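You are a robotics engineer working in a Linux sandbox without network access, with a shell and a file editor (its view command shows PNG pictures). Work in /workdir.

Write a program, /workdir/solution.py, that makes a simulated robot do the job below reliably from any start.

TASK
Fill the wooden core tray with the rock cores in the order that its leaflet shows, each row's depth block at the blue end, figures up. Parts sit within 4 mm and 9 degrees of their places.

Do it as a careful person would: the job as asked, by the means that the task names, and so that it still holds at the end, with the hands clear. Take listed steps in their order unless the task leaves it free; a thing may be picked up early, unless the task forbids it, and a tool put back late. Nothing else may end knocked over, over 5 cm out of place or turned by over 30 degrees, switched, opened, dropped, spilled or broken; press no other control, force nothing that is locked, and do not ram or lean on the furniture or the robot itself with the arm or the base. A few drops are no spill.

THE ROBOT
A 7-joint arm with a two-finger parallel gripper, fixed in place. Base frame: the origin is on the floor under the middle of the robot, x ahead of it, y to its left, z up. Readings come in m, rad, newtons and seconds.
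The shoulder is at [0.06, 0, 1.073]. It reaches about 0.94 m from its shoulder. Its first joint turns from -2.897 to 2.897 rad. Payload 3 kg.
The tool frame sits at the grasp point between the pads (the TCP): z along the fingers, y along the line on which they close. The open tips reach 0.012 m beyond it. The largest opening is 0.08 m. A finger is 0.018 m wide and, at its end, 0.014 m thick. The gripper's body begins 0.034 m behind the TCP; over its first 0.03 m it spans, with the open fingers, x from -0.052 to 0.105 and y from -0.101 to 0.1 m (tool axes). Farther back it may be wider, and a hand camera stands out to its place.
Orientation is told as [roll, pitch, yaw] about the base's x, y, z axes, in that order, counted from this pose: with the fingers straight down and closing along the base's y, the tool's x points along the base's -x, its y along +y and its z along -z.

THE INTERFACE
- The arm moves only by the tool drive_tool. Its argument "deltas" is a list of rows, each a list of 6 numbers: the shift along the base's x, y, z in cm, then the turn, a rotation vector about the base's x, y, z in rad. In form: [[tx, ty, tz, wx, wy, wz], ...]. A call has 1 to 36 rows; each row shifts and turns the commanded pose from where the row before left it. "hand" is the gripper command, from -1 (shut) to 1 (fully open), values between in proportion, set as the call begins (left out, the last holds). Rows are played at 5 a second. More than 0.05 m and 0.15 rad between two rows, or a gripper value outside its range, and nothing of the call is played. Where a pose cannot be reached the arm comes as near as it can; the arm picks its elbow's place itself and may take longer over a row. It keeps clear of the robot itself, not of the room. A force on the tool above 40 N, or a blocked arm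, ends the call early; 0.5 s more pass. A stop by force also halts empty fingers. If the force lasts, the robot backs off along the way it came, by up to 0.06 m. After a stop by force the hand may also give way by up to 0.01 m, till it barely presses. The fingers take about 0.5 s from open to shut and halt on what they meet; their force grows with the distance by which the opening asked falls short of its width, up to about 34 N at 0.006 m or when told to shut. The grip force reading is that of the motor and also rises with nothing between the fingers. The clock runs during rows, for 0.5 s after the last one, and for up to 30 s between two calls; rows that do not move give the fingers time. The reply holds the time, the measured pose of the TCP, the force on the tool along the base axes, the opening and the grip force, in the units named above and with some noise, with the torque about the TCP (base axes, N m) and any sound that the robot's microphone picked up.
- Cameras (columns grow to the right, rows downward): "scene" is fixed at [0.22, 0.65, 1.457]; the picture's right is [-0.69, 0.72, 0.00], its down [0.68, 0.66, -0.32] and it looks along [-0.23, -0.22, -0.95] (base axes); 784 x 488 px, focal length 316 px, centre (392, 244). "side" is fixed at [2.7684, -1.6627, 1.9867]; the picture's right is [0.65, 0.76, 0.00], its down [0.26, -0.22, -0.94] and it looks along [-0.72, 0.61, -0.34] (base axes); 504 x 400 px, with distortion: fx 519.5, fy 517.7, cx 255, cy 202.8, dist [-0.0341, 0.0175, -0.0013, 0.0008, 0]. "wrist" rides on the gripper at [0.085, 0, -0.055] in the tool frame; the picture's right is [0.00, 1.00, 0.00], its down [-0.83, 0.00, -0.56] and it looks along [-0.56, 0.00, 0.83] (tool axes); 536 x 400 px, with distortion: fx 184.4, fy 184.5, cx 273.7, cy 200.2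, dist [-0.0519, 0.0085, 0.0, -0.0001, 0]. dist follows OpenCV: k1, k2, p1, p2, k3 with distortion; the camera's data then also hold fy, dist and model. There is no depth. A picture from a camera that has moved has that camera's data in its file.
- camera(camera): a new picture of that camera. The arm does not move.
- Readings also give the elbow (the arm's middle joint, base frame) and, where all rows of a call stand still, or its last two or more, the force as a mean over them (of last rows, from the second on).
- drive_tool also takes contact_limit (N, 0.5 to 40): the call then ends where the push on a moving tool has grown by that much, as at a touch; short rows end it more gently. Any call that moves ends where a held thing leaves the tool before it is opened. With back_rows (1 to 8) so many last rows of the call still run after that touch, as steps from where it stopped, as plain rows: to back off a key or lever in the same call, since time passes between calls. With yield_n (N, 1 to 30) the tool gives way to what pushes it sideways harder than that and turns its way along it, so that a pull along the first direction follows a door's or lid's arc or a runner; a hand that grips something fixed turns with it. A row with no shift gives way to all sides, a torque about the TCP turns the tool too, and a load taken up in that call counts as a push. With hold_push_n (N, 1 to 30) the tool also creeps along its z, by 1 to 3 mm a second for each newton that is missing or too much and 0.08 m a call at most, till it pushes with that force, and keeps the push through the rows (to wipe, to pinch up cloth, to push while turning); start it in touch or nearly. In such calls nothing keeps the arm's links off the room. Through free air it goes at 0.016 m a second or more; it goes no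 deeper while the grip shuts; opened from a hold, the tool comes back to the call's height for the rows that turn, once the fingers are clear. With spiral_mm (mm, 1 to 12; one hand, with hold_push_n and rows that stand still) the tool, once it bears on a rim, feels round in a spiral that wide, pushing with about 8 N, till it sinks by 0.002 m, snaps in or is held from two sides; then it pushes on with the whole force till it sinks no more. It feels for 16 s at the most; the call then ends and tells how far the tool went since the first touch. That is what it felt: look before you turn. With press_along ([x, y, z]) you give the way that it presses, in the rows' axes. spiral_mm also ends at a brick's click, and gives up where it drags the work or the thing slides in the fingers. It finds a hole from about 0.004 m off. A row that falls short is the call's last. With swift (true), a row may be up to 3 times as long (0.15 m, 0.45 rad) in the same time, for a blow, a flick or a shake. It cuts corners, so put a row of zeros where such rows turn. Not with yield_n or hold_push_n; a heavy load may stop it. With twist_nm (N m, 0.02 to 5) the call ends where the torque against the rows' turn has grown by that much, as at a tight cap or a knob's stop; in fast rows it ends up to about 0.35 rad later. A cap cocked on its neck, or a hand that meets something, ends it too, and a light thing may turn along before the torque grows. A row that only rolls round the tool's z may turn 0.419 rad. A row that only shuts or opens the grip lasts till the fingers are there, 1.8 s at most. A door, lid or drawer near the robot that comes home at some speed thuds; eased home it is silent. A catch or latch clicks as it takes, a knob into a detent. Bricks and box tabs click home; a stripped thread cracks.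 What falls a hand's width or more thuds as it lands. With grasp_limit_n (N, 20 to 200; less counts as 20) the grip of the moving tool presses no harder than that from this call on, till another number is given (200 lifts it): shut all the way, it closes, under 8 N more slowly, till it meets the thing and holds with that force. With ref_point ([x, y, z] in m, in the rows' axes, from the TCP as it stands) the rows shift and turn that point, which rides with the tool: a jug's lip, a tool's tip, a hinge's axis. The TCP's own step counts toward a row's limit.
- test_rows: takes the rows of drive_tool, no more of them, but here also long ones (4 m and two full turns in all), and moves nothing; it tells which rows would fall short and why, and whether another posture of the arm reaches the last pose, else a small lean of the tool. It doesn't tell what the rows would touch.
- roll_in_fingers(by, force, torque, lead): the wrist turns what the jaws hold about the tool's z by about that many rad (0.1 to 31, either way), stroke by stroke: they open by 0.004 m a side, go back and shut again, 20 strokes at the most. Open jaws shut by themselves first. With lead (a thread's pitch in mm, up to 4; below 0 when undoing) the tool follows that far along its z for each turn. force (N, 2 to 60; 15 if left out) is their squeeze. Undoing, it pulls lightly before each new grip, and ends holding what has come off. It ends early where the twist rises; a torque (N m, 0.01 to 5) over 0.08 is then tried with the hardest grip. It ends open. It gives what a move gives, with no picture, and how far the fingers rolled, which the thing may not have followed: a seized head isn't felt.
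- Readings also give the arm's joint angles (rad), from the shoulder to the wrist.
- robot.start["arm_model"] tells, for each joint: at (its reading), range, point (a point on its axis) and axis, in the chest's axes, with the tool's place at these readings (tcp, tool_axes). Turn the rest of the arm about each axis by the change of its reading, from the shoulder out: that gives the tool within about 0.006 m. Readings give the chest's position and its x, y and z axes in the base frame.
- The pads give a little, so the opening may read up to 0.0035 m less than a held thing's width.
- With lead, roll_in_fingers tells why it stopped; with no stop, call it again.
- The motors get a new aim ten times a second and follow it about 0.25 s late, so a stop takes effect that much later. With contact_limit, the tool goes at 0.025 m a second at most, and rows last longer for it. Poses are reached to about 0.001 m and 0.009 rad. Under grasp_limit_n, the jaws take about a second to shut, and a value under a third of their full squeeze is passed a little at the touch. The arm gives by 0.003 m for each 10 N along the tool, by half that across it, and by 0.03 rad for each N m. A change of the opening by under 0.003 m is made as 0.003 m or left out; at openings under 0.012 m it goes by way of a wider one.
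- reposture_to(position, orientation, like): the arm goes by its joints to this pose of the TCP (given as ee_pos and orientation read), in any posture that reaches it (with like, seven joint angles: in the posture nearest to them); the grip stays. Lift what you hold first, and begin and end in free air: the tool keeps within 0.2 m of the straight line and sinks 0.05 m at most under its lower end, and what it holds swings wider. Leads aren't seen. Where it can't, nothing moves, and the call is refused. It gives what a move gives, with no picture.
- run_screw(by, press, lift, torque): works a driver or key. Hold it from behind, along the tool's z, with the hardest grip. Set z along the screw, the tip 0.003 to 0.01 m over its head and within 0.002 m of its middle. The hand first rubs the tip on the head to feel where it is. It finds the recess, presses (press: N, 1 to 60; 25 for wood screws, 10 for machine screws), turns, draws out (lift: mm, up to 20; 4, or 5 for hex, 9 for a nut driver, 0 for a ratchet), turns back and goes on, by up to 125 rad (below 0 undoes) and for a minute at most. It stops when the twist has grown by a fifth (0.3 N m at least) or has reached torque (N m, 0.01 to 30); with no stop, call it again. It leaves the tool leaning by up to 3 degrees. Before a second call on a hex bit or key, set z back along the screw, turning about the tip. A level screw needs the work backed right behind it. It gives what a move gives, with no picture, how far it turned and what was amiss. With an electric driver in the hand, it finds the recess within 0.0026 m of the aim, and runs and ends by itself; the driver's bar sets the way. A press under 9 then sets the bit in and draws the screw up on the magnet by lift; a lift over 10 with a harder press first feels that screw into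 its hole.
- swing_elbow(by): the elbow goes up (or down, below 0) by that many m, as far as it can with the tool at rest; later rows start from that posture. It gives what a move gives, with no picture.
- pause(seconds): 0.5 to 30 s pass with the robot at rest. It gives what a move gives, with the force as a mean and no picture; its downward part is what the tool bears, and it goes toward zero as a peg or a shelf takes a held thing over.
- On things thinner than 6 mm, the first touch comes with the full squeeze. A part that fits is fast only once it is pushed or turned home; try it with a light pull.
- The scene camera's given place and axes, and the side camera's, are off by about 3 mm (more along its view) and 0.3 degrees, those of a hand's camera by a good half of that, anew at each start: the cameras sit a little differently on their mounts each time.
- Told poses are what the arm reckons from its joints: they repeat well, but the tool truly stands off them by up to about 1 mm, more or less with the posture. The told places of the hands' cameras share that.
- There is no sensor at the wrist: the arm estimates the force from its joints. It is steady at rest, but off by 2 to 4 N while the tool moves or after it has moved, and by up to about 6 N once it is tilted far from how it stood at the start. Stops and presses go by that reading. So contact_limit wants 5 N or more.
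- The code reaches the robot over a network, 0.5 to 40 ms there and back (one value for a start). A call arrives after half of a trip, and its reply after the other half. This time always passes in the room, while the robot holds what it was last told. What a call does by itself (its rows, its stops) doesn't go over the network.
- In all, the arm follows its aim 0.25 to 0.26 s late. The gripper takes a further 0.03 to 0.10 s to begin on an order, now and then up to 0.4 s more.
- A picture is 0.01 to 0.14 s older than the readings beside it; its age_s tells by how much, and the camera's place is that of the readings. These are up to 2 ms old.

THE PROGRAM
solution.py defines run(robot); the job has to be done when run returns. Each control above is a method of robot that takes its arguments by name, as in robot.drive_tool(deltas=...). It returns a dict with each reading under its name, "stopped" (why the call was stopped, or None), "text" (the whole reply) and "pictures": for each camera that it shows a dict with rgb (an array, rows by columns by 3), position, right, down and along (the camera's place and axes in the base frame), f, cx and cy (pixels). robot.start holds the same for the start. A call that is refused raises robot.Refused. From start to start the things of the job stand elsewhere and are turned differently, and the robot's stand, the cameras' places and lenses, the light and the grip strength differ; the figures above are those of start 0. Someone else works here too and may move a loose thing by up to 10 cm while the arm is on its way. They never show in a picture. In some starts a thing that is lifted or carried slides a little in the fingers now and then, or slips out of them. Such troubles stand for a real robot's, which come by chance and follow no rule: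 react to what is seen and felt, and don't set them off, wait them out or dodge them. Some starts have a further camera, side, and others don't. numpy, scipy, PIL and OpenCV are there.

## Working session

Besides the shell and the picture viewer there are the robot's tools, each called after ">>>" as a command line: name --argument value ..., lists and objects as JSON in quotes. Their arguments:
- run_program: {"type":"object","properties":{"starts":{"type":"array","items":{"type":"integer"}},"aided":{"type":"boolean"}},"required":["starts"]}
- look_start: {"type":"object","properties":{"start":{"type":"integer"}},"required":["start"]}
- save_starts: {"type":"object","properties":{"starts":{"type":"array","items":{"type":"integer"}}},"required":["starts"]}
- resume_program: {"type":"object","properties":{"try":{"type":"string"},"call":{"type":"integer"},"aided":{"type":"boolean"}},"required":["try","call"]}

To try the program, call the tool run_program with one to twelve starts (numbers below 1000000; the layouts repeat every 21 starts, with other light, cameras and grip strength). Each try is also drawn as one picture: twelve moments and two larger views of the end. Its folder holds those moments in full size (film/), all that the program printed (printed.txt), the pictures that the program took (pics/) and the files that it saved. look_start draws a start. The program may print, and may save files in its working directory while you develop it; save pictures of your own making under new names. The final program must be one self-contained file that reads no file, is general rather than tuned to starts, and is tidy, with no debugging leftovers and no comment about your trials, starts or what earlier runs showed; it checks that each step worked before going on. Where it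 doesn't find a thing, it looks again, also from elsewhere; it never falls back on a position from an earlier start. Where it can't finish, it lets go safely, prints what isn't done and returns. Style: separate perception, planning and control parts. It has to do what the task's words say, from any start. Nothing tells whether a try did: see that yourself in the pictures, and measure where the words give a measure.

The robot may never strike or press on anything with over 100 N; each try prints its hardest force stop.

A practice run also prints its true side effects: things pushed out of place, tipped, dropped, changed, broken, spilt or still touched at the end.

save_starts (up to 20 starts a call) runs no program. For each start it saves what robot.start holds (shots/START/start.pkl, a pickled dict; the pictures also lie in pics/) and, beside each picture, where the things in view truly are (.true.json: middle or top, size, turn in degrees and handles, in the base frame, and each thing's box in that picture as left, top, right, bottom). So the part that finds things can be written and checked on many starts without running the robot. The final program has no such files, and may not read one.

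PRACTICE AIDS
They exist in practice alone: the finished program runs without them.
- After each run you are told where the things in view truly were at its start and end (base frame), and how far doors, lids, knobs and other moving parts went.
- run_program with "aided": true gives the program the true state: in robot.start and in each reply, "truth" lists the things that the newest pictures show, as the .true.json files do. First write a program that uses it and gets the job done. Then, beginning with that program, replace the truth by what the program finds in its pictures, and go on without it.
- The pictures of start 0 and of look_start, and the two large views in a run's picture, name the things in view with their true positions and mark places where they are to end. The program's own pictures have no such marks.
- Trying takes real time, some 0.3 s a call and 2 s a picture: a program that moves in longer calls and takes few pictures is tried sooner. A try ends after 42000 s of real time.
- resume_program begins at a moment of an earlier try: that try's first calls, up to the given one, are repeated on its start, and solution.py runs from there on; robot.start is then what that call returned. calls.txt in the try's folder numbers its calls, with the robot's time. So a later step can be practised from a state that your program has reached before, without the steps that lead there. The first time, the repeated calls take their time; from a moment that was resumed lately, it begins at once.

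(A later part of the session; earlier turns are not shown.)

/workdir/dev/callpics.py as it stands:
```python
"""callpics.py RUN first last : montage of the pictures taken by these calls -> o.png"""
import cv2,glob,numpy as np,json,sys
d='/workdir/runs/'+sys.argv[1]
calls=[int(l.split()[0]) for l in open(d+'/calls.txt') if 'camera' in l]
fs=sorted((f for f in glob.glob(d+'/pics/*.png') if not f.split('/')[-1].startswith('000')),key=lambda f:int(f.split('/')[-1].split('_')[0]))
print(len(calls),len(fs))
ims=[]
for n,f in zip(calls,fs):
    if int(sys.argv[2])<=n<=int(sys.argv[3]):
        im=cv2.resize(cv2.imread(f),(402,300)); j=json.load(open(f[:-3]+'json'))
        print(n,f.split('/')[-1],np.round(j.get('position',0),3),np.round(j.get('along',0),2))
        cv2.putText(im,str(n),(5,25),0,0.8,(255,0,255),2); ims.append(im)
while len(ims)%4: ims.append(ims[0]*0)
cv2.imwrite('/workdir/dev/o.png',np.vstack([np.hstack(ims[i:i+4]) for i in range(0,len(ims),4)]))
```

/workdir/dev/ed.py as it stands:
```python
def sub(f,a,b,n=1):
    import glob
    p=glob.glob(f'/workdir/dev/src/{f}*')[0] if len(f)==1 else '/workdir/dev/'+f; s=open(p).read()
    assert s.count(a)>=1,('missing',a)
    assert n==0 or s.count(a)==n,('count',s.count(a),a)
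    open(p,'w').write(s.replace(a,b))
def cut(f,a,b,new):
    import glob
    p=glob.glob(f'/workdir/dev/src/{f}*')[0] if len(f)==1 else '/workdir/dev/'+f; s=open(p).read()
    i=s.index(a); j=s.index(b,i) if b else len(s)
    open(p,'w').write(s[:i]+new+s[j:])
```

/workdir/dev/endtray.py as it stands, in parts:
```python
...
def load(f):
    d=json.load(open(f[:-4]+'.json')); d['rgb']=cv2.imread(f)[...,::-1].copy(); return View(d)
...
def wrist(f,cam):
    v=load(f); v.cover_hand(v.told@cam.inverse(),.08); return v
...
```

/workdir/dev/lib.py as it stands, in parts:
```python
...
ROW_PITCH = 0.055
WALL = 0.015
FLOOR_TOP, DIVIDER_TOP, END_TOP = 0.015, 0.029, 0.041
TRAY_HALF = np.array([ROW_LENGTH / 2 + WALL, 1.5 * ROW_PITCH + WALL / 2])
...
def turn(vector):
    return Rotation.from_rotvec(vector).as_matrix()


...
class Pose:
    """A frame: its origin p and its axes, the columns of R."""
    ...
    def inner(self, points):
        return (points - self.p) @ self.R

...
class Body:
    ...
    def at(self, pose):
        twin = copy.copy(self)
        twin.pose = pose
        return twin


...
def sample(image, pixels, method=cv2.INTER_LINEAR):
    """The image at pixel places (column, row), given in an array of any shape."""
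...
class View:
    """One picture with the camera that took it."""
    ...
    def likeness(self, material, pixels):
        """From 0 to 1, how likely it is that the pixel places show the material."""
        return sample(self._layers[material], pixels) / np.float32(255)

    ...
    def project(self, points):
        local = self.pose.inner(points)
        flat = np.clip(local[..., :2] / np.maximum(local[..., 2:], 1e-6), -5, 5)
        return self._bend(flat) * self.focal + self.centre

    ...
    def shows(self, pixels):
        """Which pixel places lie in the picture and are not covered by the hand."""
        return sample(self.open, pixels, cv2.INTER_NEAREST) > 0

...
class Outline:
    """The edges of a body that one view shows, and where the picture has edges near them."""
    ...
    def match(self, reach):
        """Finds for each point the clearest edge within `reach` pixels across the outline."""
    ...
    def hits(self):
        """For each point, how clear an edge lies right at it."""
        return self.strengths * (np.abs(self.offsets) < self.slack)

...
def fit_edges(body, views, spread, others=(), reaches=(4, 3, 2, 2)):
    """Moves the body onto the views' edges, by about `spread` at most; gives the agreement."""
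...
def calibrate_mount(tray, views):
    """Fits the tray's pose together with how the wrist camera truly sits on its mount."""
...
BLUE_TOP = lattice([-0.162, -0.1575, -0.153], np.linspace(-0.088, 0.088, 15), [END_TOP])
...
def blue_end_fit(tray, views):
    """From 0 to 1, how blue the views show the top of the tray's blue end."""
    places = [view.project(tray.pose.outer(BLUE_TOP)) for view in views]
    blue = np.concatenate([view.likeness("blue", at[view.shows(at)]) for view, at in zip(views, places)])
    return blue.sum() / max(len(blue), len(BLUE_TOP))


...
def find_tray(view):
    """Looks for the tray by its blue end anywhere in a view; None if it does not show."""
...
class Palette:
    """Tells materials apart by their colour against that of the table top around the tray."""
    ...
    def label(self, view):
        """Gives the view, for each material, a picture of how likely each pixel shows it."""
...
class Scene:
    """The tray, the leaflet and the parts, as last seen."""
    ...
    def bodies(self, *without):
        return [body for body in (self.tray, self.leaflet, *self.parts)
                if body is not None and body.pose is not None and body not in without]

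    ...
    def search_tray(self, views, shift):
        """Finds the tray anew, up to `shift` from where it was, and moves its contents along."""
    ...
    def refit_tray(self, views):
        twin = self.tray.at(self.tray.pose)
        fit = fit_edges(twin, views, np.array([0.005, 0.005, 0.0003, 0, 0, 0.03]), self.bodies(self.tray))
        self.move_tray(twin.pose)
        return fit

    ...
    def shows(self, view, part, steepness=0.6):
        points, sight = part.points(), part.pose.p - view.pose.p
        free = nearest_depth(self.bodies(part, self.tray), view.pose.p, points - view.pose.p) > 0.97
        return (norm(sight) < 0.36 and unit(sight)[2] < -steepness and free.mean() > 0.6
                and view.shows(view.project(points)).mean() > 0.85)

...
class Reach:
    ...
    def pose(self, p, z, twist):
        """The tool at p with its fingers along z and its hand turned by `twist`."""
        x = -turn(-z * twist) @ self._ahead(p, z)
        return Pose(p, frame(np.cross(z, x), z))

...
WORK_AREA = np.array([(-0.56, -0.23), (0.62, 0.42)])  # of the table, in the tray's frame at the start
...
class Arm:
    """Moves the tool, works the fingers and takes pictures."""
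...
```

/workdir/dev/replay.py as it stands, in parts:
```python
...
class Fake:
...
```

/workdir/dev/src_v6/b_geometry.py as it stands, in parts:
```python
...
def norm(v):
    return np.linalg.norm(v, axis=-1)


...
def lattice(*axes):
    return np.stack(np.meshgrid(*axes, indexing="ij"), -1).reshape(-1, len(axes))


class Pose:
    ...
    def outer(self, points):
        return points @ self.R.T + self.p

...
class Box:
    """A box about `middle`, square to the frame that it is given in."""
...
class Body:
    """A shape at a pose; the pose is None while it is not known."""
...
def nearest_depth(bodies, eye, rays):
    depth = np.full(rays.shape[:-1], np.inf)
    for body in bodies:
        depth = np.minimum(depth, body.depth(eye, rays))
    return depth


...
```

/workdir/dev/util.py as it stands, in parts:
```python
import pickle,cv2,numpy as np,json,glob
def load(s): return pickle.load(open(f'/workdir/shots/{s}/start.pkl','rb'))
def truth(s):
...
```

View /workdir/dev/o.png

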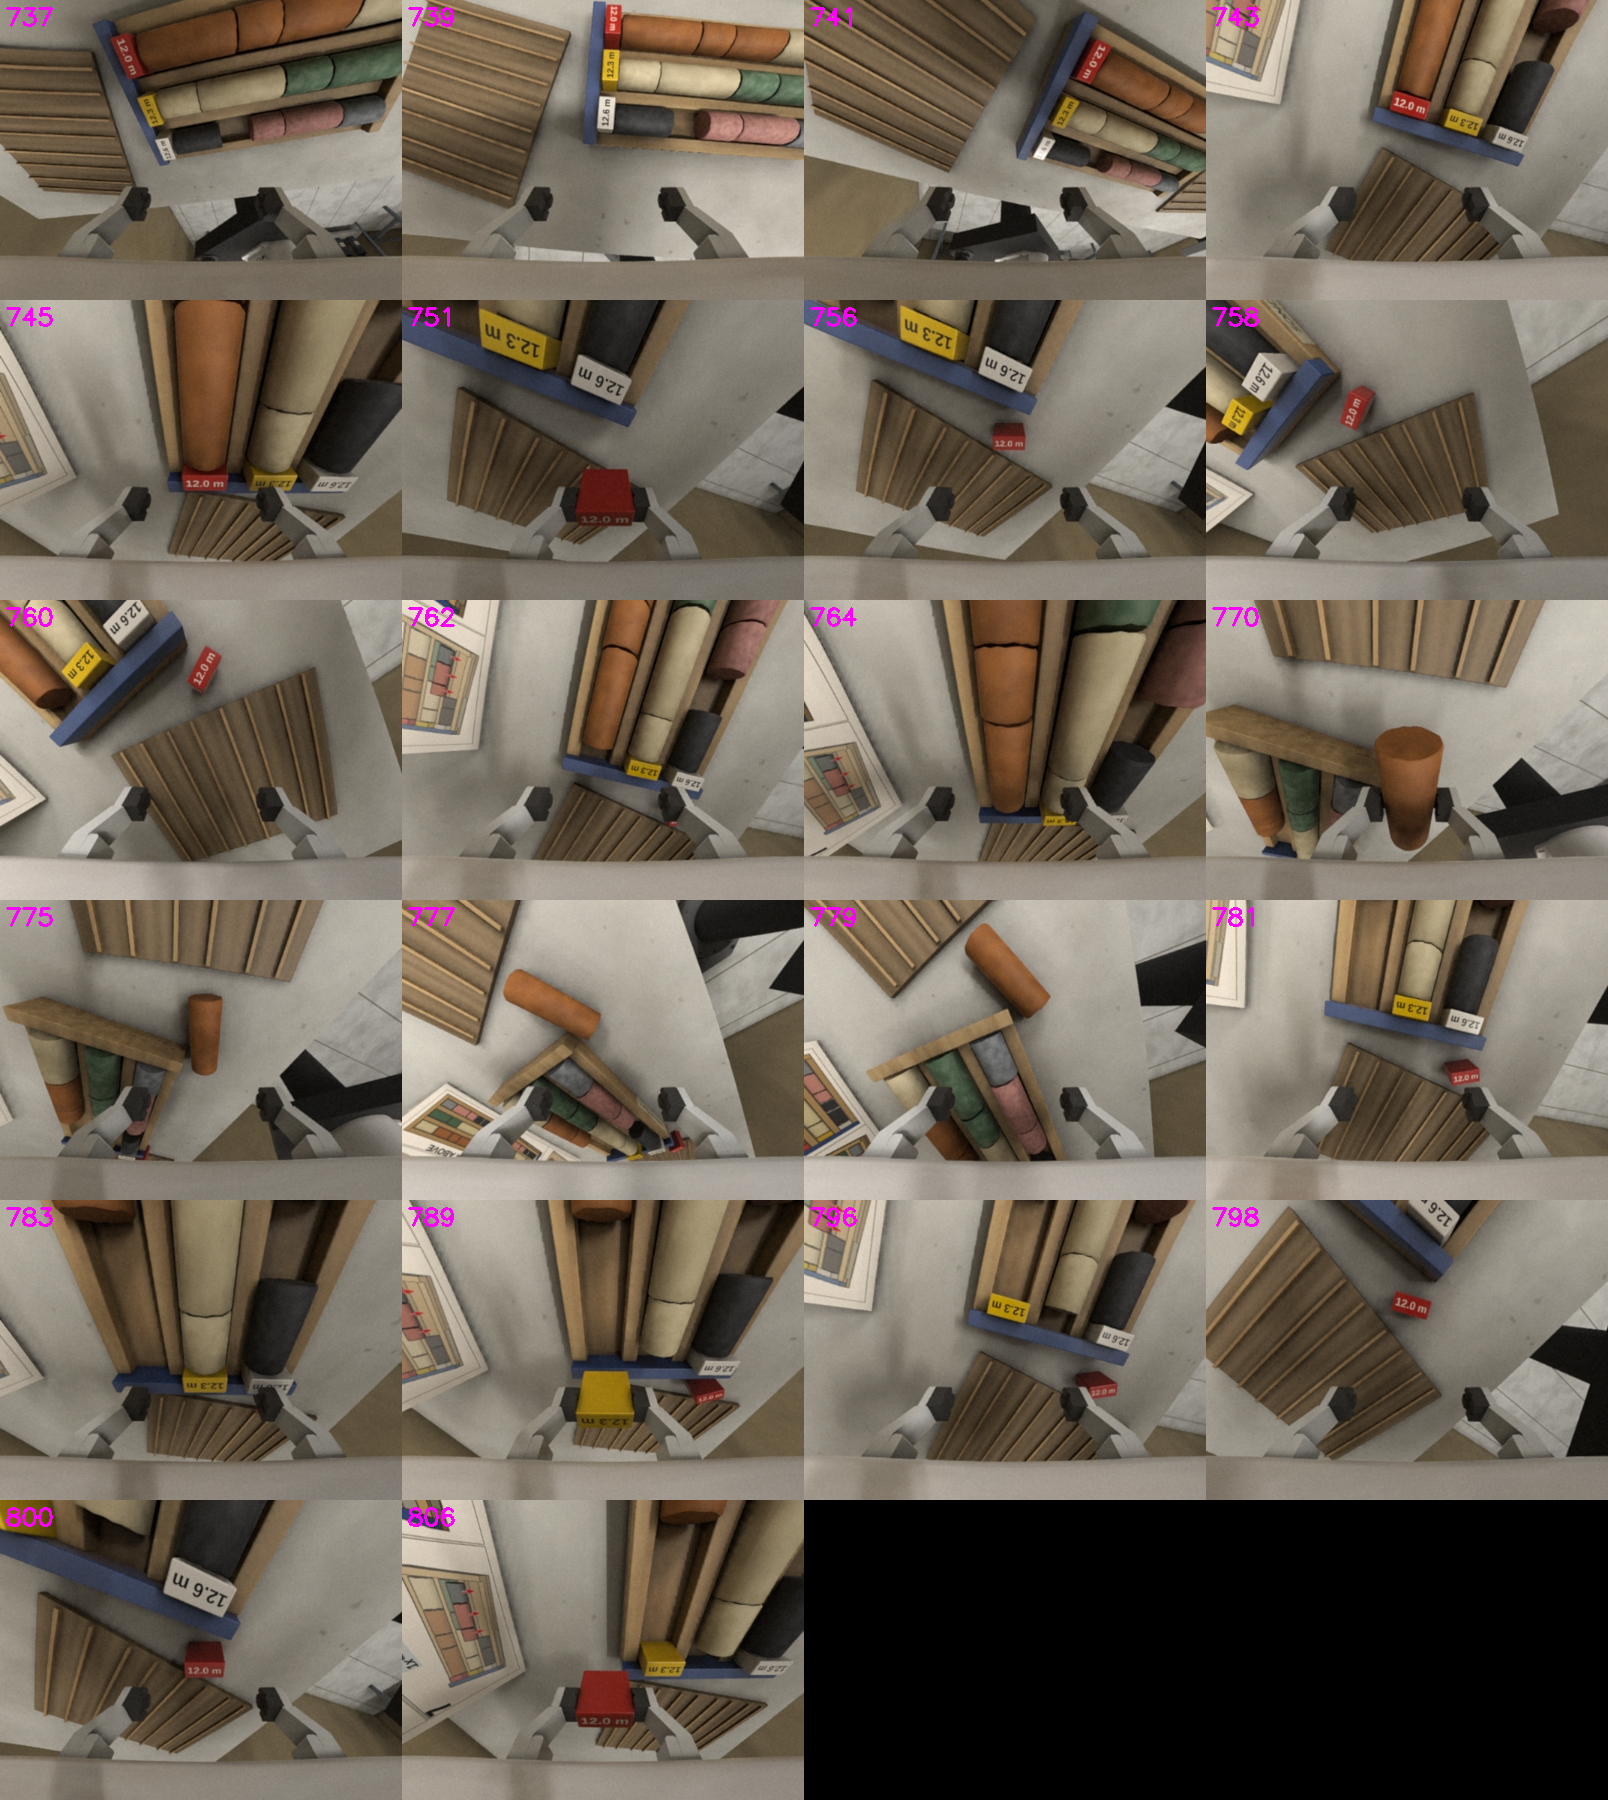

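```bash
cd /workdir/dev
cat src/c_view.py src/d_edges.py src/e_furniture.py; cat endtray.py; cat ed.py; nproc
```

```text
# ======================================================================================
# Perception: pictures
# ======================================================================================

FINGER_PROFILE = ((0.0120, 0.0145), (-0.006, 0.0170), (-0.021, 0.0265), (-0.036, 0.0265))  # z, thickness
FINGER_HALF_WIDTH = 0.0095


def camera_pose(picture):
    return Pose(picture["position"], np.transpose([picture[k] for k in ("right", "down", "along")]))


def sample(image, pixels, method=cv2.INTER_LINEAR):
    """The image at pixel places (column, row), given in an array of any shape."""
    flat = np.asarray(pixels, np.float32).reshape(-1, 2)
    count, width = len(flat), 256
    padded = np.pad(flat, ((0, width - count % width), (0, 0))).reshape(-1, width, 2)
    values = cv2.remap(image, padded, None, method, borderMode=cv2.BORDER_REPLICATE)
    values = values.reshape((-1,) + image.shape[2:])[:count]
    return values.reshape(pixels.shape[:-1] + image.shape[2:])


class View:
    """One picture with the camera that took it."""

    def __init__(self, picture):
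        self.rgb = np.asarray(picture["rgb"], np.uint8)
        self.told = self.pose = camera_pose(picture)
        self.focal = np.array([picture["f"], picture.get("fy", picture["f"])])
        self.centre = np.array([picture["cx"], picture["cy"]]) - 0.5
        self.lens = np.array(picture.get("dist", np.zeros(5)), float)
        self.size = np.array(self.rgb.shape[1::-1])
        self.open = np.pad(np.ones(self.size[::-1] - 4, np.uint8), 2)
        red, green, blue = np.log(np.float32(self.rgb) + 12).transpose(2, 0, 1)
        self.light = (red + green + blue) / 3
        hues = cv2.GaussianBlur(np.dstack([2 * (red - green), 1.5 * (blue - green)]), (0, 0), 0.7)
        self.tones = np.dstack([1.7 * np.exp(0.8 * (self.light - np.median(self.light))), hues])
        self.blueness = cv2.GaussianBlur(blue - red, (0, 0), 0.7)
        self._layers, self._slants = {}, {}

    def set_likeness(self, material, image):
        self._layers[material] = np.uint8(255 * image + 0.5)

    def likeness(self, material, pixels):
        """From 0 to 1, how likely it is that the pixel places show the material."""
        return sample(self._layers[material], pixels) / np.float32(255)

    def slant(self, blur):
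        """Cosine and sine of twice the direction across each edge, fading over `blur` pixels."""
        if blur not in self._slants:
            dx, dy = [cv2.Sobel(self.tones, -1, k, 1 - k, scale=0.25) for k in (1, 0)]
            slant = np.dstack([dot(dx, dx) - dot(dy, dy), 2 * dot(dx, dy)])
            slant *= (self.open / (cv2.dilate(norm(slant), np.ones((3, 3))) + 0.004))[..., None]
            self._slants[blur] = cv2.GaussianBlur(slant, (0, 0), blur) * (0.4 + blur)
        return self._slants[blur]

    def _bend(self, flat):
        k1, k2, p1, p2, k3 = self.lens
        x, y = flat[..., 0], flat[..., 1]
        r2 = np.minimum(x * x + y * y, 6.0)
        scale = 1 + r2 * (k1 + r2 * (k2 + r2 * k3))
        return np.stack([x * scale + 2 * p1 * x * y + p2 * (r2 + 2 * x * x),
                         y * scale + 2 * p2 * x * y + p1 * (r2 + 2 * y * y)], -1)

    def project(self, points):
        local = self.pose.inner(points)
        flat = np.clip(local[..., :2] / np.maximum(local[..., 2:], 1e-6), -5, 5)
        return self._bend(flat) * self.focal + self.centre

    def rays(self, pixels):
        bent = (pixels - self.centre) / self.focal
        flat = bent
        for _ in range(6):
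            flat = flat + bent - self._bend(flat)
        return unit(np.concatenate([flat, np.ones_like(flat[..., :1])], -1)) @ self.pose.R.T

    def shows(self, pixels):
        """Which pixel places lie in the picture and are not covered by the hand."""
        return sample(self.open, pixels, cv2.INTER_NEAREST) > 0

    def cover(self, corners):
        hull = cv2.convexHull(np.round(self.project(corners)).astype(np.int32))
        cv2.fillConvexPoly(self.open, hull, 0)
        cv2.polylines(self.open, [hull], True, 0, 5)

    def cover_hand(self, tool, gap):
        """Blanks out the fingers and the gripper's body."""
        for side, pair in itertools.product((-1, 1), itertools.pairwise(FINGER_PROFILE)):
            self.cover(tool.outer(np.array([
                (x, side * (gap / 2 + y), z) for z, thickness in pair for y in (0, thickness)
                for x in (-FINGER_HALF_WIDTH, FINGER_HALF_WIDTH + 0.001)])))
        rim = self.project(tool.outer(np.array([0.009, 0, -0.0315])))
        self.open[int(rim[1]) - 2:] = 0


# ======================================================================================
# Perception: fitting shapes to edges
# ======================================================================================

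class Outline:
    """The edges of a body that one view shows, and where the picture has edges near them."""

    def __init__(self, view, body, others=(), spacing=3.0):
        self.view = view
        eye = body.pose.inner(view.pose.p)
        points, runs, faces = body.shape.edges(eye, max(spacing * norm(eye) / view.focal[0], 0.0012))
        world = body.pose.outer(points)
        ranges = norm(world - view.pose.p)
        hiding = [body, *others] if isinstance(body.shape, TrayShape) else others
        depth = nearest_depth(hiding, view.pose.p, unit(world - view.pose.p))
        pixels = view.project(world)
        keep = (faces > 0) & view.shows(pixels) & (depth > ranges - 0.0015)
        self.points, self.pixels = points[keep], pixels[keep]
        ahead = view.project(body.pose.outer(self.points + 1e-4 * runs[keep]))
        self.tangents = unit(ahead - self.pixels)
        self.normals = self.tangents[:, ::-1] * (1, -1)
        crevice = np.any([other.distance(world[keep]) < 0.006 for other in others if isinstance(body, Part)], 0)
        crown = view.project(body.pose.p + Z * body.shape.extent(body.pose.R[2]))
        self.darker = crevice * np.sign(dot(self.normals, self.pixels - crown))  # the side that is in shade
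        self.offsets = self.strengths = np.zeros(len(self.points))
        self.slack = np.maximum(0.8, 0.0011 * view.focal[0] / ranges[keep])

    def match(self, reach):
        """Finds for each point the clearest edge within `reach` pixels across the outline."""
        steps = np.arange(-reach - 1, reach + 1.01, 0.5)
        across = self.pixels[:, None] + self.normals[:, None] * steps[:, None]
        profile = sum(sample(self.view.tones, across + k * self.tangents[:, None], cv2.INTER_CUBIC)
                      for k in (-1, 0, 1)) / 3
        slope = norm(profile[:, 2:] - profile[:, :-2])
        before, here, after, steps = slope[:, :-2], slope[:, 1:-1], slope[:, 2:], steps[2:-2]
        peaks = here * (here >= before) * (here >= after) * self.view.shows(across[:, 2:-2])
        unlikely = (profile[:, 3:-1, 0] - profile[:, 1:-3, 0]) * self.darker[:, None] > 0
        best = np.arange(len(peaks)), np.argmax(np.sqrt(peaks) * np.exp(-(steps / reach) ** 2 - unlikely), 1)
        curve = np.minimum(before[best] - 2 * here[best] + after[best], -1e-6)
        self.offsets = steps[best[1]] + np.clip(0.25 * (before[best] - after[best]) / curve, -0.5, 0.5)
        self.strengths = np.clip((peaks[best] - 0.02) / 0.06, 0, 1)
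        return self

    def hits(self):
        """For each point, how clear an edge lies right at it."""
        return self.strengths * (np.abs(self.offsets) < self.slack)

    def misses(self, pose):
        """Pixels by which the outline at `pose` lies off the matched edges."""
        moved = self.view.project(pose.outer(self.points)) - self.pixels
        return np.sum(moved * self.normals, 1) - self.offsets


def robust_step(misses, weights, spread, drift, scale):
    """One Gauss-Newton step that shrugs off outliers and holds to a prior `drift` away."""
    base = misses(np.zeros(len(spread)))
    slopes = np.stack([(misses(1e-5 * k) - base) / 1e-5 for k in np.eye(len(spread))], 1) * spread
    step = np.zeros(len(spread))
    for width in scale * np.array([3, 2, 1.5, 1, 1, 1]):
        weighted = slopes.T * weights / (1 + ((base + slopes @ step) / width) ** 2)
        step = -np.linalg.solve(weighted @ slopes + np.eye(len(spread)), weighted @ base + drift / spread)
    return step * spread


def agreement(outlines):
    """Share of the outlines' points that have an edge right at them."""
    hits = np.concatenate([outline.hits() for outline in outlines])
    return hits.sum() / max(len(hits), 20)


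def fit_edges(body, views, spread, others=(), reaches=(4, 3, 2, 2)):
    """Moves the body onto the views' edges, by about `spread` at most; gives the agreement."""
    prior, spread = body.pose, np.maximum(spread, 1e-7)
    for reach in reaches:
        outlines = [Outline(view, body, others).match(reach) for view in views]
        step = robust_step(
            lambda step: np.concatenate([o.misses(body.pose.nudged(step)) for o in outlines]),
            np.concatenate([o.strengths for o in outlines]), spread, prior.step_to(body.pose), reach / 5)
        body.pose = body.pose.nudged(step)
    return agreement([Outline(view, body, others).match(2) for view in views])


def calibrate_mount(tray, views):
    """Fits the tray's pose together with how the wrist camera truly sits on its mount."""
    spread = np.array([0.02, 0.02, 0.003, 1e-7, 1e-7, 0.1] + [0.002] * 3 + [0.004] * 3)
    prior, mount = tray.pose, Pose()

    def misses(step):
        for view in views:
            view.pose = view.told @ mount.nudged(step[6:])
        return np.concatenate([o.misses(tray.pose.nudged(step[:6])) for o in outlines])

    for reach in (5, 4, 3, 2, 2):
        outlines = [Outline(view, tray).match(reach) for view in views]
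        drift = np.r_[prior.step_to(tray.pose), Pose().step_to(mount)]
        step = robust_step(misses, np.concatenate([o.strengths for o in outlines]), spread, drift, reach / 5)
        tray.pose, mount = tray.pose.nudged(step[:6]), mount.nudged(step[6:])
        for view in views:
            view.pose = view.told @ mount
    return mount, agreement([Outline(view, tray).match(2) for view in views])


# ======================================================================================
# Perception: tray, table and leaflet
# ======================================================================================

BLUE_TOP = lattice([-0.162, -0.1575, -0.153], np.linspace(-0.088, 0.088, 15), [END_TOP])


def tray_likeness(view, places):
    """How much a tray at each place (x, y, yaw) looks blue at its end and striped along its rows."""
    along = np.linspace(-0.14, 0.14, 12)

    def mean(image, points):
        spin = turn(places[:, 2:] * Z)
        world = points @ spin.transpose(0, 2, 1) + (places * (1, 1, 0) + Z * TABLE_Z)[:, None]
        return sample(image, view.project(world)).mean(1)

    walls = lattice(along, np.add.outer(np.arange(-1.5, 2) * ROW_PITCH, [-0.004, 0.004]).ravel(), [DIVIDER_TOP])
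    rows = lattice(along, np.add.outer(np.arange(-1, 2) * ROW_PITCH, [-0.016, 0.016]).ravel(), [DIVIDER_TOP])
    blue = mean(view.blueness, BLUE_TOP) - mean(view.blueness, np.vstack([walls, BLUE_TOP * (-1, 1, 1)]))
    return np.maximum(blue, 0) * (mean(view.light, walls) - mean(view.light, rows))


def blue_end_fit(tray, views):
    """From 0 to 1, how blue the views show the top of the tray's blue end."""
    places = [view.project(tray.pose.outer(BLUE_TOP)) for view in views]
    blue = np.concatenate([view.likeness("blue", at[view.shows(at)]) for view, at in zip(views, places)])
    return blue.sum() / max(len(blue), len(BLUE_TOP))


def align_tray(view, guess, shift=0.03, swing=0.15):
    """The most tray-like pose near a guess, and its likeness."""
    end = guess.outer(-X * TRAY_HALF[0])
    best = np.array([end[0], end[1], bearing(guess.R[:, 0])])
    for scale in (1, 0.25):
        trials = best + lattice(*[np.linspace(-scale, scale, 11)] * 3) * (shift, shift, swing)
        places = trials + TRAY_HALF[0] * np.array([heading(yaw) for yaw in trials[:, 2]])
        likeness = tray_likeness(view, places)
        best, place = trials[likeness.argmax()], places[likeness.argmax()]
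    return Pose(at_height(place, TABLE_Z), turn(Z * place[2])), likeness.max()


def find_tray(view):
    """Looks for the tray by its blue end anywhere in a view; None if it does not show."""
    cell, cells = 0.004, np.arange(-250, 250)
    grid = lattice(cells * cell, cells * cell, [TABLE_Z + END_TOP]).reshape(len(cells), len(cells), 3)
    pixels = view.project(grid)
    neutral = np.percentile(view.blueness, 85)
    labels, _ = ndimage.label(view.shows(pixels) & (sample(view.blueness, pixels) > neutral + 0.2))
    found = [(None, 0.1)]
    for index, box in enumerate(ndimage.find_objects(labels), 1):
        points = grid[box][labels[box] == index]
        if len(points) < 40:
            continue
        variances, axes = np.linalg.eigh(np.cov(points[:, :2].T))
        width, length = np.sqrt(12 * np.abs(variances))
        if 0.13 < length < 0.24 and width < 0.08:
            for yaw in bearing(axes[:, 0]) + np.array([0, np.pi]):
                guess = Pose(points.mean(0) + TRAY_HALF[0] * heading(yaw), turn(Z * yaw))
                found.append(align_tray(view, guess))
    return max(found, key=lambda entry: entry[1])[0]
"""tray pose at the start and end of a clean run, from its pictures: endtray.py RUN..."""
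import glob,cv2,json,sys
from lib import *
def load(f):
    d=json.load(open(f[:-4]+'.json')); d['rgb']=cv2.imread(f)[...,::-1].copy(); return View(d)
CAM=None
def wrist(f,cam):
    v=load(f); v.cover_hand(v.told@cam.inverse(),.08); return v
if __name__=='__main__':
  import pickle
  from replay import Fake
  for r in sys.argv[1:]:
    d=f'/workdir/runs/{r}/pics/'; cam=Arm(Fake([(0,0,pickle.load(open('/workdir/shots/0/start.pkl','rb')))])).camera
    F=sorted(glob.glob(d+'*wrist.png')); F=[f for f in F if not f.endswith('000_wrist.png')]
    A=[wrist(f,cam) for f in F[:5]]; B=[wrist(f,cam) for f in F[-5:]]; S=Scene()
    S.tray.pose=find_tray(load(sorted(glob.glob(d+'*scene.png'))[0])); S.palette=Palette(S.tray,A); [S.palette.label(v) for v in A+B]
    for sh in (.02,.01): S.search_tray(A,sh); m,fit=calibrate_mount(S.tray,A)
    a=S.tray.pose
    for v in B: v.pose=v.told@m
    for p in S.parts: p.pose=a@Pose(p.place)
    fit2=S.refit_tray(B); b=S.tray.pose
    print(r,'start',np.round(a.p[:2]*1e3,1),'%.2f'%np.degrees(bearing(a.R[:,0])),'end',np.round(b.p[:2]*1e3,1),'%.2f'%np.degrees(bearing(b.R[:,0])),'fit %.2f %.2f'%(fit,fit2))
def sub(f,a,b,n=1):
    import glob
    p=glob.glob(f'/workdir/dev/src/{f}*')[0] if len(f)==1 else '/workdir/dev/'+f; s=open(p).read()
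    assert s.count(a)>=1,('missing',a)
    assert n==0 or s.count(a)==n,('count',s.count(a),a)
    open(p,'w').write(s.replace(a,b))
def cut(f,a,b,new):
    import glob
    p=glob.glob(f'/workdir/dev/src/{f}*')[0] if len(f)==1 else '/workdir/dev/'+f; s=open(p).read()
    i=s.index(a); j=s.index(b,i) if b else len(s)
    open(p,'w').write(s[:i]+new+s[j:])
2
```

```bash
cd /workdir/dev && python3 callpics.py 031_start210 683 736 | cut -c1-70
```

```text
345 345
685 762_wrist.png [-0.118  0.19   0.948] [-0.04  0.56 -0.83]
687 764_wrist.png [-0.155  0.339  0.933] [ 0. -0. -1.]
689 766_wrist.png [0.5   0.443 0.97 ] [ 0.24  0.16 -0.96]
691 768_wrist.png [0.337 0.393 0.959] [ 0.37  0.43 -0.83]
693 770_wrist.png [0.385 0.564 0.973] [ 0.56  0.05 -0.83]
695 772_wrist.png [0.5   0.188 1.   ] [ 0.22 -0.2  -0.95]
697 774_wrist.png [0.649 0.086 0.998] [ 0.32 -0.46 -0.83]
699 776_wrist.png [0.756 0.265 0.998] [ 0.31 -0.46 -0.83]
701 778_wrist.png [0.309 0.378 1.   ] [ 0.27 -0.12 -0.96]
703 780_wrist.png [0.132 0.554 1.   ] [ 0.3   0.02 -0.95]
705 782_wrist.png [-0.002  0.732  1.   ] [ 0.27  0.09 -0.96]
708 785_wrist.png [0.181 0.888 0.999] [-0.06 -0.29 -0.95]
710 787_wrist.png [0.288 0.752 1.001] [-0.12 -0.26 -0.96]
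712 790_wrist.png [0.519 0.454 0.965] [-0.47 -0.31 -0.83]
714 792_wrist.png [0.336 0.394 0.959] [ 0.01  0.   -1.  ]
716 794_wrist.png [0.371 0.583 0.964] [-0.25 -0.51 -0.83]
718 796_wrist.png [ 0.541 -0.015  0.977] [-0.56 -0.04 -0.83]
720 798_wrist.png [ 0.683 -0.079  1.   ] [-0.26  0.13 -0.96]
722 800_wrist.png [0.871 0.132 0.985] [-0.51  0.25 -0.83]
727 805_wrist.png [0.317 0.224 0.971] [-0.42  0.37 -0.83]
729 807_wrist.png [0.081 0.444 0.976] [-0.56 -0.03 -0.83]
731 809_wrist.png [-0.081  0.691  0.982] [-0.06 -0.29 -0.96]
733 811_wrist.png [0.238 0.871 1.018] [ 0. -0. -1.]
735 813_wrist.png [0.36  0.796 0.983] [-0.05 -0.29 -0.96]
```

```bash
cd /workdir/dev && cat > clean.py <<'E'
"""scene of a clean run (pictures only), with all parts at their places"""
import pickle
from endtray import *
from replay import Fake
cam=Arm(Fake([(0,0,pickle.load(open('/workdir/shots/0/start.pkl','rb')))])).camera
class Run:
    def __init__(s,r):
        d=f'/workdir/runs/{r}'
        calls=[int(l.split()[0]) for l in open(d+'/calls.txt') if 'camera' in l]
        fs=sorted((f for f in glob.glob(d+'/pics/*.png') if not f.split('/')[-1].startswith('000')),key=lambda f:int(f.split('/')[-1].split('_')[0]))
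        s.F={n:f for n,f in zip(calls,fs) if 'wrist' in f}; s.calls=list(s.F)
        S=s.S=Scene(); c=f'/tmp/cal_{r}.pkl'
        try: p,R,mp,mR,tint=pickle.load(open(c,'rb')); S.tray.pose=Pose(p,R); s.m=Pose(mp,mR); S.palette=Palette.__new__(Palette); S.palette.tint=tint
        except FileNotFoundError:
            A=[wrist(s.F[n],cam) for n in s.calls[:5]]
            S.tray.pose=find_tray(load(fs[0])); S.palette=Palette(S.tray,A); [S.palette.label(v) for v in A]
            for sh in (.02,.01): S.search_tray(A,sh); s.m,fit=calibrate_mount(S.tray,A)
            pickle.dump((S.tray.pose.p,S.tray.pose.R,s.m.p,s.m.R,S.palette.tint),open(c,'wb'))
        s.T=S.table=S.tray.pose; s.reset()
    def reset(s,without=()):
        s.S.tray.pose=s.T
        for p in s.S.parts: p.pose=None if p.name in without else s.T@Pose(p.place)
    def views(s,ns):
        B=[s.S.palette.label(wrist(s.F[n],cam)) for n in ns]
        for v in B: v.pose=v.told@s.m
        return B
E
cat > t40.py <<'E'
from clean import *
def table(R,V):
    S=R.S; out=[]
    for st in [0*X,WALL*X,-WALL*X,WALL*Y,-WALL*Y,ROW_PITCH*Y,-ROW_PITCH*Y]:
        t=S.tray.at(R.T@Pose(st)); f=fit_edges(t,V,np.array([.005,.005,0,0,0,.03]),S.bodies(S.tray)); out.append('%.2f+%.2f'%(f,blue_end_fit(t,V)))
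    return ' '.join(out)
R=Run('031_start210')
for ns in ((689,691,693),(712,714,716),(737,739,741)):
    V=R.views(ns); R.reset(['40 mm basalt core']); print(ns,table(R,V))
    for sh in (.02,.02,.12,.12):
        R.reset(['40 mm basalt core']); R.S.search_tray(V,sh); f=R.S.refit_tray(V); print('   ',sh,round(f,2),np.round(R.T.inner(R.S.tray.pose.p)*1e3,1))
ims=[]
for v in R.views((689,691,693,712,714,716)):
    im=v.rgb[...,::-1].copy(); R.reset(['40 mm basalt core']); o=Outline(v,R.S.tray,R.S.bodies(R.S.tray)).match(2)
    for p,h in zip(o.pixels,o.hits()): im[int(p[1]+.5),int(p[0]+.5)]=(0,255,0) if h>.5 else (0,0,255)
    ims.append(im)
cv2.imwrite('o.png',np.vstack([np.hstack(ims[:3]),np.hstack(ims[3:])]))
E
python3 t40.py
```

```text
(689, 691, 693) 0.90+0.52 0.75+0.15 0.80+0.00 0.79+0.41 0.81+0.49 0.67+0.32 0.74+0.41
    0.02 0.93 [-0.1 -0.2 -0.2]
    0.02 0.93 [-0.1 -0.2 -0.2]
    0.12 0.93 [-0.1 -0.2 -0.2]
    0.12 0.93 [-0.1 -0.2 -0.2]
(712, 714, 716) 0.88+0.57 0.73+0.11 0.73+0.00 0.80+0.55 0.77+0.50 0.84+0.61 0.64+0.41
    0.02 0.92 [-0.5 -0.5 -0.4]
    0.02 0.92 [-0.5 -0.5 -0.4]
    0.12 0.92 [-0.5 -0.5 -0.4]
    0.12 0.92 [-0.5 -0.5 -0.4]
(737, 739, 741) 0.88+0.91 0.87+0.01 0.73+0.10 0.79+0.85 0.73+0.80 0.86+0.87 0.64+0.61
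    0.02 0.89 [-0.9  0.1  0.2]
    0.02 0.89 [-0.9  0.1  0.2]
    0.12 0.89 [-0.9  0.1  0.2]
    0.12 0.89 [-0.9  0.1  0.2]
```

View /workdir/dev/o.png

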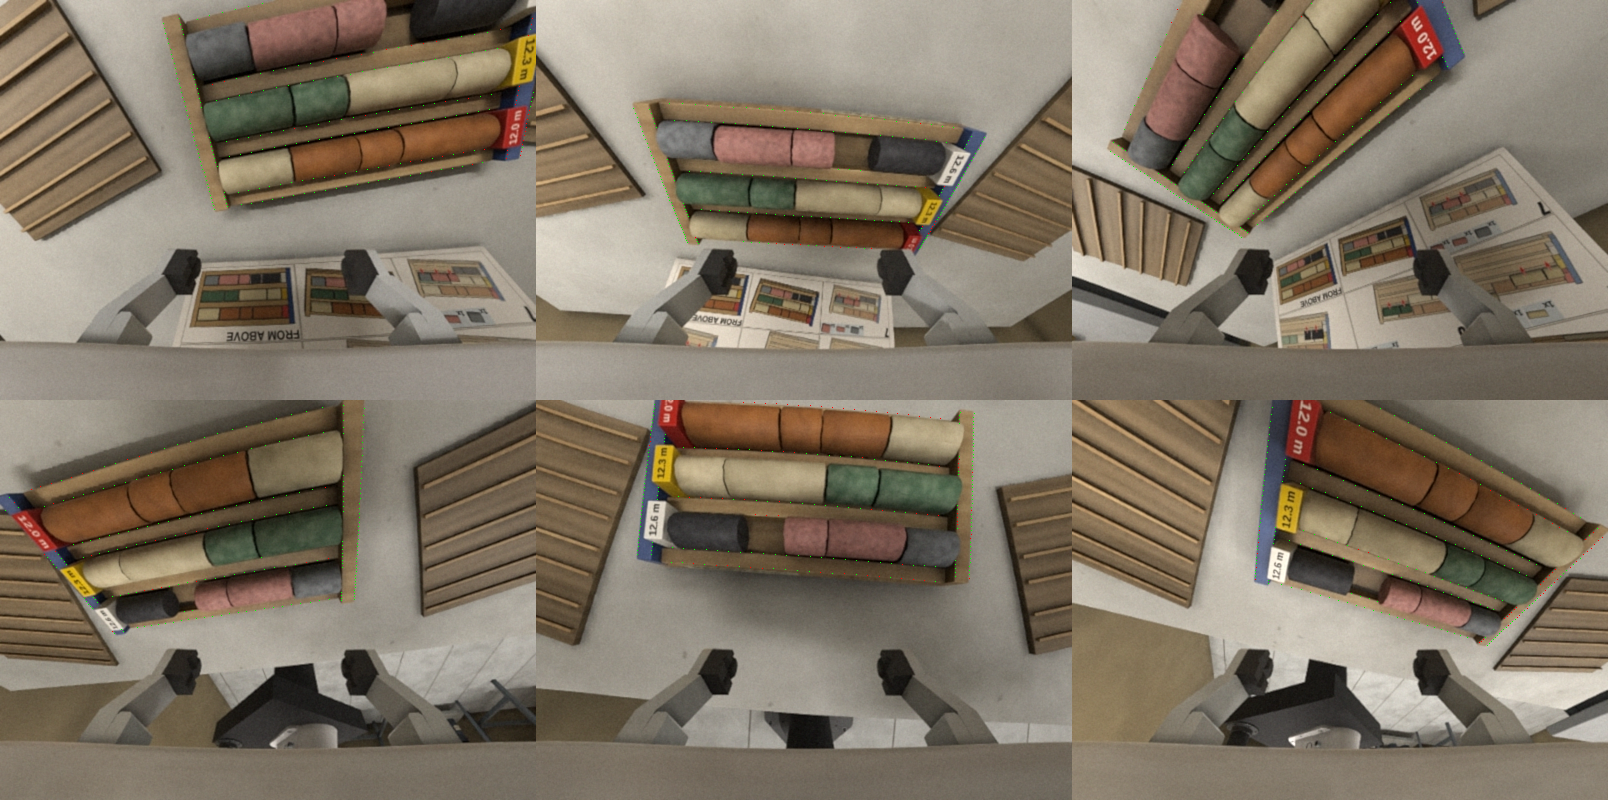

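```bash
cd /workdir/dev && grep -n "class Box" -A14 src/b_geometry.py | head -30; grep -n "def nearest_depth" -A14 src/b_geometry.py; cat > t41.py <<'E'
from clean import *
import os
from multiprocessing import Pool
cv2.setNumThreads(1)
BLUE_END = Box((WALL/2, TRAY_HALF[1], END_TOP/2), (WALL/2 - TRAY_HALF[0], 0, END_TOP/2))
def iou(tray, views):
    around = tray.pose.outer(lattice(np.arange(-0.19,-0.125,0.004), np.arange(-0.16,0.16,0.004), [END_TOP]))
    both = either = 0
    for view in views:
        points = around[view.shows(view.project(around))]
        blue = view.likeness("blue", view.project(points))
        end = np.isfinite(nearest_depth([Body(BLUE_END, tray.pose)], view.pose.p, points - view.pose.p))
        both += np.minimum(blue, end).sum(); either += np.maximum(blue,end).sum()
    return both / max(either, 50)
def table(R,V):
    S=R.S; out=[]
    for st in [0*X,WALL*X,-WALL*X,WALL*Y,-WALL*Y,ROW_PITCH*Y,-ROW_PITCH*Y]:
        t=S.tray.at(R.T@Pose(st)); f=fit_edges(t,V,np.array([.005,.005,0,0,0,.03]),S.bodies(S.tray)); 
        n=sum(len(Outline(v,t,S.bodies(S.tray)).points) for v in V)
        out.append((f,blue_end_fit(t,V),iou(t,V),n,norm(t.pose.p-R.T.p)))
    return np.array(out)
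def one(r):
    R=Run(r); res=[]
    R.reset([p.name for p in R.S.parts]); res.append((r,'first',table(R,R.views(R.calls[:5]))))
    R.reset(); res.append((r,'last',table(R,R.views(R.calls[-5:]))))
    if r.endswith('210'):
        for ns in ((689,691,693),(712,714,716),(737,739,741)): R.reset(['40 mm basalt core']); res.append((r,'round',table(R,R.views(ns))))
    return res
if __name__=='__main__':
    rs=sorted(r for r in os.listdir('../runs') if r[:3] in('026','027','029','030','031'))
    pickle.dump(sum(Pool(2).map(one,rs),[]),open('/tmp/t41.pkl','wb'))
E
time OMP_NUM_THREADS=1 OPENBLAS_NUM_THREADS=1 python3 t41.py; python3 - <<'E'
import pickle,numpy as np
D=pickle.load(open('/tmp/t41.pkl','rb'))
V={'old':lambda t:t[:,0]+t[:,1],'iou':lambda t:t[:,0]+t[:,2],'cnt+iou':lambda t:t[:,0]*t[:,3]/t[:,3].max()+t[:,2],'edge':lambda t:t[:,0],'iou only':lambda t:t[:,2]}
for k in('first','last','round'):
    for n,f in V.items():
        m=[]
        for r,kk,t in D:
            if kk==k: s=f(t); m.append(s[0]-s[t[:,4]>.005].max())
        print(k,n,np.round(np.sort(m)[:6],2),'med %.2f'%np.median(m))
E
```

```text
97:class Box:
98-    """A box about `middle`, square to the frame that it is given in."""
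99-
100-    def __init__(self, half, middle=(0.0, 0.0, 0.0), chamfer=0.0):
101-        self.chamfer = chamfer
102-        self.half = np.array(half, float)
103-        self.middle = np.array(middle, float)
104-
105-    def depth(self, eye, rays):
106-        """Multiple of each ray at which it enters the shape; infinite where it misses."""
107-        eye = eye - self.middle.astype(rays.dtype)
108-        near, far = -np.inf, np.inf
109-        for k, half in enumerate(self.half.tolist()):
110-            slope = 1 / np.where(rays[..., k] == 0, 1e-12, rays[..., k])
111-            middle, reach = -eye[..., k] * slope, half * np.abs(slope)
238:def nearest_depth(bodies, eye, rays):
239-    depth = np.full(rays.shape[:-1], np.inf)
240-    for body in bodies:
241-        depth = np.minimum(depth, body.depth(eye, rays))
242-    return depth
243-
244-
245-class Part(Body):
246-    """A core or a depth block, and its place in the tray."""
247-
248-    def __init__(self, material, length=None):
249-        self.is_core = length is not None
250-        super().__init__(Cylinder(length) if self.is_core else Box(BLOCK_HALF, chamfer=0.0007))
251-        self.material = material
252-        self.name = f"{1000 * length:.0f} mm {material} core" if self.is_core else f"{material} depth block"
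first old [0.26 0.26 0.27 0.28 0.28 0.29] med 0.31
first iou [0.27 0.28 0.28 0.28 0.28 0.29] med 0.31
first cnt+iou [0.25 0.25 0.25 0.25 0.25 0.25] med 0.28
first edge [0.1  0.1  0.11 0.12 0.12 0.12] med 0.15
first iou only [0.07 0.07 0.07 0.08 0.08 0.08] med 0.09
last old [0.21 0.22 0.22 0.22 0.22 0.25] med 0.27
last iou [0.1  0.14 0.14 0.15 0.15 0.16] med 0.18
last cnt+iou [0.03 0.04 0.05 0.05 0.05 0.05] med 0.09
last edge [0.02 0.03 0.03 0.04 0.05 0.05] med 0.07
last iou only [-0.01  0.01  0.01  0.02  0.02  0.02] med 0.04
round old [0.   0.05 0.12] med 0.05
round iou [0.07 0.09 0.15] med 0.09
round cnt+iou [0.13 0.18 0.31] med 0.18
round edge [0.02 0.04 0.1 ] med 0.04
round iou only [-0.01  0.02  0.06] med 0.02
real	2m9.134s
user	3m45.993s
sys	0m1.453s
```

```bash
cd /workdir/dev && sed -n 208,236p src/b_geometry.py; python3 - <<'E'
from ed import *
sub('t41.py',", (WALL/2 - TRAY_HALF[0], 0, END_TOP/2))",")")
sub('t41.py',"Body(BLUE_END, tray.pose)","Body(BLUE_END, tray.pose@Pose((WALL/2 - TRAY_HALF[0], 0, END_TOP/2)))")
import pickle,numpy as np
D=pickle.load(open('/tmp/t41.pkl','rb'))
np.set_printoptions(precision=2,suppress=True)
for r,k,t in D[:2]+[d for d in D if d[1]=='round']: print(r,k);print(t.T[:4])
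E
```

```text
        pieces = []
        for boxes, along, across, sparse in ((self.dividers, X, Y, 3), (self.ends, Y, X, 1)):
            for box, side in itertools.product(boxes, (-1, 1)):
                middle = box.middle + (Z + side * across) * box.half
                pieces.append((middle + along * spread_along(along @ box.half, spacing * sparse), along, 1))
        return joined(pieces)

    def extent(self, way):
        return 0 * way[..., 0]


class Body:
    """A shape at a pose; the pose is None while it is not known."""

    def __init__(self, shape, pose=None):
        self.shape = shape
        self.pose = pose

    def depth(self, eye, rays):
        return self.shape.depth(self.pose.inner(eye), rays @ self.pose.R)

    def distance(self, points):
        return self.shape.distance(self.pose.inner(points))

    def at(self, pose):
        twin = copy.copy(self)
        twin.pose = pose
        return twin

026_start105 first
[[   0.98    0.78    0.81    0.75    0.73    0.74    0.8 ]
 [   0.98    0.6     0.      0.84    0.91    0.7     0.76]
 [   0.8     0.26    0.55    0.7     0.71    0.5     0.45]
 [1679.   1639.   1648.   1730.   1601.   1723.   1433.  ]]
026_start105 last
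[[   0.96    0.87    0.78    0.81    0.78    0.66    0.68]
 [   0.69    0.05    0.      0.56    0.57    0.42    0.46]
 [   0.31    0.02    0.26    0.27    0.27    0.21    0.22]
 [ 916.    796.    992.    659.    788.    960.   1033.  ]]
031_start210 round
[[  0.9    0.75   0.8    0.79   0.81   0.67   0.74]
 [  0.52   0.15   0.     0.41   0.49   0.32   0.41]
 [  0.24   0.05   0.25   0.21   0.2    0.17   0.17]
 [704.   751.   654.   606.   520.   779.   635.  ]]
031_start210 round
[[  0.88   0.73   0.73   0.8    0.77   0.84   0.64]
 [  0.57   0.11   0.     0.55   0.5    0.61   0.41]
 [  0.27   0.04   0.21   0.25   0.24   0.24   0.2 ]
 [762.   779.   785.   571.   655.   584.   845.  ]]
031_start210 round
[[  0.88   0.87   0.73   0.79   0.73   0.86   0.64]
 [  0.91   0.01   0.1    0.85   0.8    0.87   0.61]
 [  0.58   0.14   0.22   0.53   0.49   0.45   0.34]
 [628.   505.   677.   430.   537.   437.   727.  ]]
```

```bash
cd /workdir/dev && python3 - <<'E'
from ed import *
cut('t41.py',"def iou","def table",'''def iou(tray, views):
    places = [view.project(tray.pose.outer(BLUE_TOP)) for view in views]
    return sum(view.likeness("blue", at[view.shows(at)]).sum() for view, at in zip(views, places))
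''')
sub('t41.py',"    if r.endswith('210'):","    for k in ((-5,-3,-1),(-4,-3,-2),(-3,-2,-1)): R.reset(); res.append((r,'three',table(R,R.views([R.calls[i] for i in k]))))\n    if r.endswith('210'):")
E
time OMP_NUM_THREADS=1 OPENBLAS_NUM_THREADS=1 python3 t41.py; cat > t42.py <<'E'
import pickle,numpy as np
D=pickle.load(open('/tmp/t41.pkl','rb'))
b=lambda t:t[:,2]/max(t[:,2].max(),20)
V={'old':lambda t:t[:,0]+t[:,1],'sum':lambda t:t[:,0]+b(t),'sum2':lambda t:t[:,0]+2*b(t),'sum.5':lambda t:t[:,0]+.5*b(t),'sum only':b}
for k in('first','last','three','round'):
    for n,f in V.items():
        m=[];w=[]
        for r,kk,t in D:
            if kk==k: s=f(t); m.append(s[0]-s[t[:,4]>.005].max()); w.append(np.argmax(s*(t[:,4]>.005)))
        o=np.argsort(m)[:6]; print(k,n,np.round(np.array(m)[o],2),np.array(w)[o],'med %.2f'%np.median(m))
E
python3 t42.py
```

```text
first old [0.26 0.26 0.27 0.28 0.28 0.29] [4 4 4 4 4 4] med 0.31
first sum [0.29 0.29 0.29 0.29 0.3  0.3 ] [3 3 3 3 3 3] med 0.32
first sum2 [0.38 0.39 0.4  0.4  0.4  0.4 ] [3 3 3 3 3 3] med 0.43
first sum.5 [0.24 0.24 0.24 0.24 0.24 0.25] [3 3 3 3 3 3] med 0.27
first sum only [0.08 0.09 0.09 0.1  0.1  0.1 ] [3 3 3 3 3 3] med 0.11
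last old [0.21 0.22 0.22 0.22 0.22 0.25] [3 3 3 4 3 3] med 0.27
last sum [0.25 0.28 0.29 0.29 0.3  0.3 ] [4 3 3 4 3 3] med 0.33
last sum2 [0.37 0.43 0.45 0.45 0.45 0.48] [4 3 3 3 3 3] med 0.51
last sum.5 [0.18 0.2  0.21 0.21 0.21 0.21] [3 3 4 3 3 3] med 0.24
last sum only [0.12 0.14 0.15 0.15 0.16 0.16] [4 3 3 3 4 4] med 0.18
three old [0.12 0.14 0.16 0.16 0.17 0.18] [1 3 1 1 3 3] med 0.27
three sum [0.17 0.24 0.26 0.28 0.29 0.3 ] [3 3 3 3 3 3] med 0.39
three sum2 [0.26 0.32 0.39 0.41 0.45 0.46] [3 4 3 3 3 4] med 0.61
three sum.5 [0.12 0.18 0.19 0.2  0.21 0.21] [3 3 3 3 3 3] med 0.27
three sum only [0.07 0.08 0.13 0.13 0.15 0.15] [4 4 3 3 6 4] med 0.23
round old [0.   0.05 0.12] [5 5 4] med 0.05
round sum [0.16 0.21 0.22] [4 4 3] med 0.21
round sum2 [0.21 0.33 0.35] [4 4 3] med 0.33
round sum.5 [0.14 0.15 0.15] [3 3 4] med 0.15
round sum only [0.05 0.12 0.12] [4 4 4] med 0.12
real	1m22.833s
user	2m29.442s
sys	0m1.017s
```

```bash
cd /workdir/dev && python3 - <<'E'
import json,glob,numpy as np
from lib import *
names=set(); lo=[];hi=[]
for s in range(21):
    T={}
    for f in glob.glob(f'/workdir/shots/{s}/pics/*.true.json'):
        d=json.load(open(f)); d=d if isinstance(d,list) else d.get('things',d)
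        for t in d: T[t['name']]=t
    names|=set(T)
    tr=[t for n,t in T.items() if 'tray' in n][0]
    if s==0: print(tr)
    tb=[t for n,t in T.items() if 'table' in n or 'bench' in n]
    key=lambda t:np.array(t.get('centre',t.get('top')))
    yaw=[v for k,v in tr.items() if 'turn' in k or 'yaw' in k][0]
    P=Pose(key(tr),turn(Z*np.radians(yaw)))
    q=np.array([P.inner(key(t))[:2] for n,t in T.items() if n.endswith(('core','block'))])
    print(s,np.round(key(tr)[:2]*1e3,1),yaw,[ (np.round(P.inner(key(t))[:2],3).tolist()) for t in tb],np.round(q.min(0),2),np.round(q.max(0),2))
print(names)
E
```

```text
Traceback (most recent call last):
  File "<stdin>", line 10, in <module>
IndexError: list index out of range
```

```bash
cd /workdir/dev && cat > t43.py <<'E'
"""table outline in the tray frame, from the first scene picture of each layout"""
import pickle,glob
from lib import *
ims=[]
for s in range(21):
    st=pickle.load(open(f'/workdir/shots/{s}/start.pkl','rb')); v=View(st['pictures']['scene']); T=find_tray(v)
    if T is None: print(s,'none'); continue
    xs,ys=np.arange(-.8,.8,.005),np.arange(.6,-.5,-.005)
    g=lattice(xs,ys,[0]).reshape(len(xs),len(ys),3).transpose(1,0,2)
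    im=sample(v.rgb,v.project(T.outer(g)))[...,::-1].copy()
    px=lambda x,y:(int((x+.8)/.005),int((.6-y)/.005))
    cv2.rectangle(im,px(*WORK_AREA[0]),px(*WORK_AREA[1]),(0,255,0),1); cv2.putText(im,str(s),(3,18),0,.6,(255,0,255),2); ims.append(im)
while len(ims)%5: ims.append(ims[0]*0)
cv2.imwrite('o.png',np.vstack([np.hstack(ims[i:i+5]) for i in range(0,len(ims),5)]))
E
python3 t43.py
```

```text
(no output)
```

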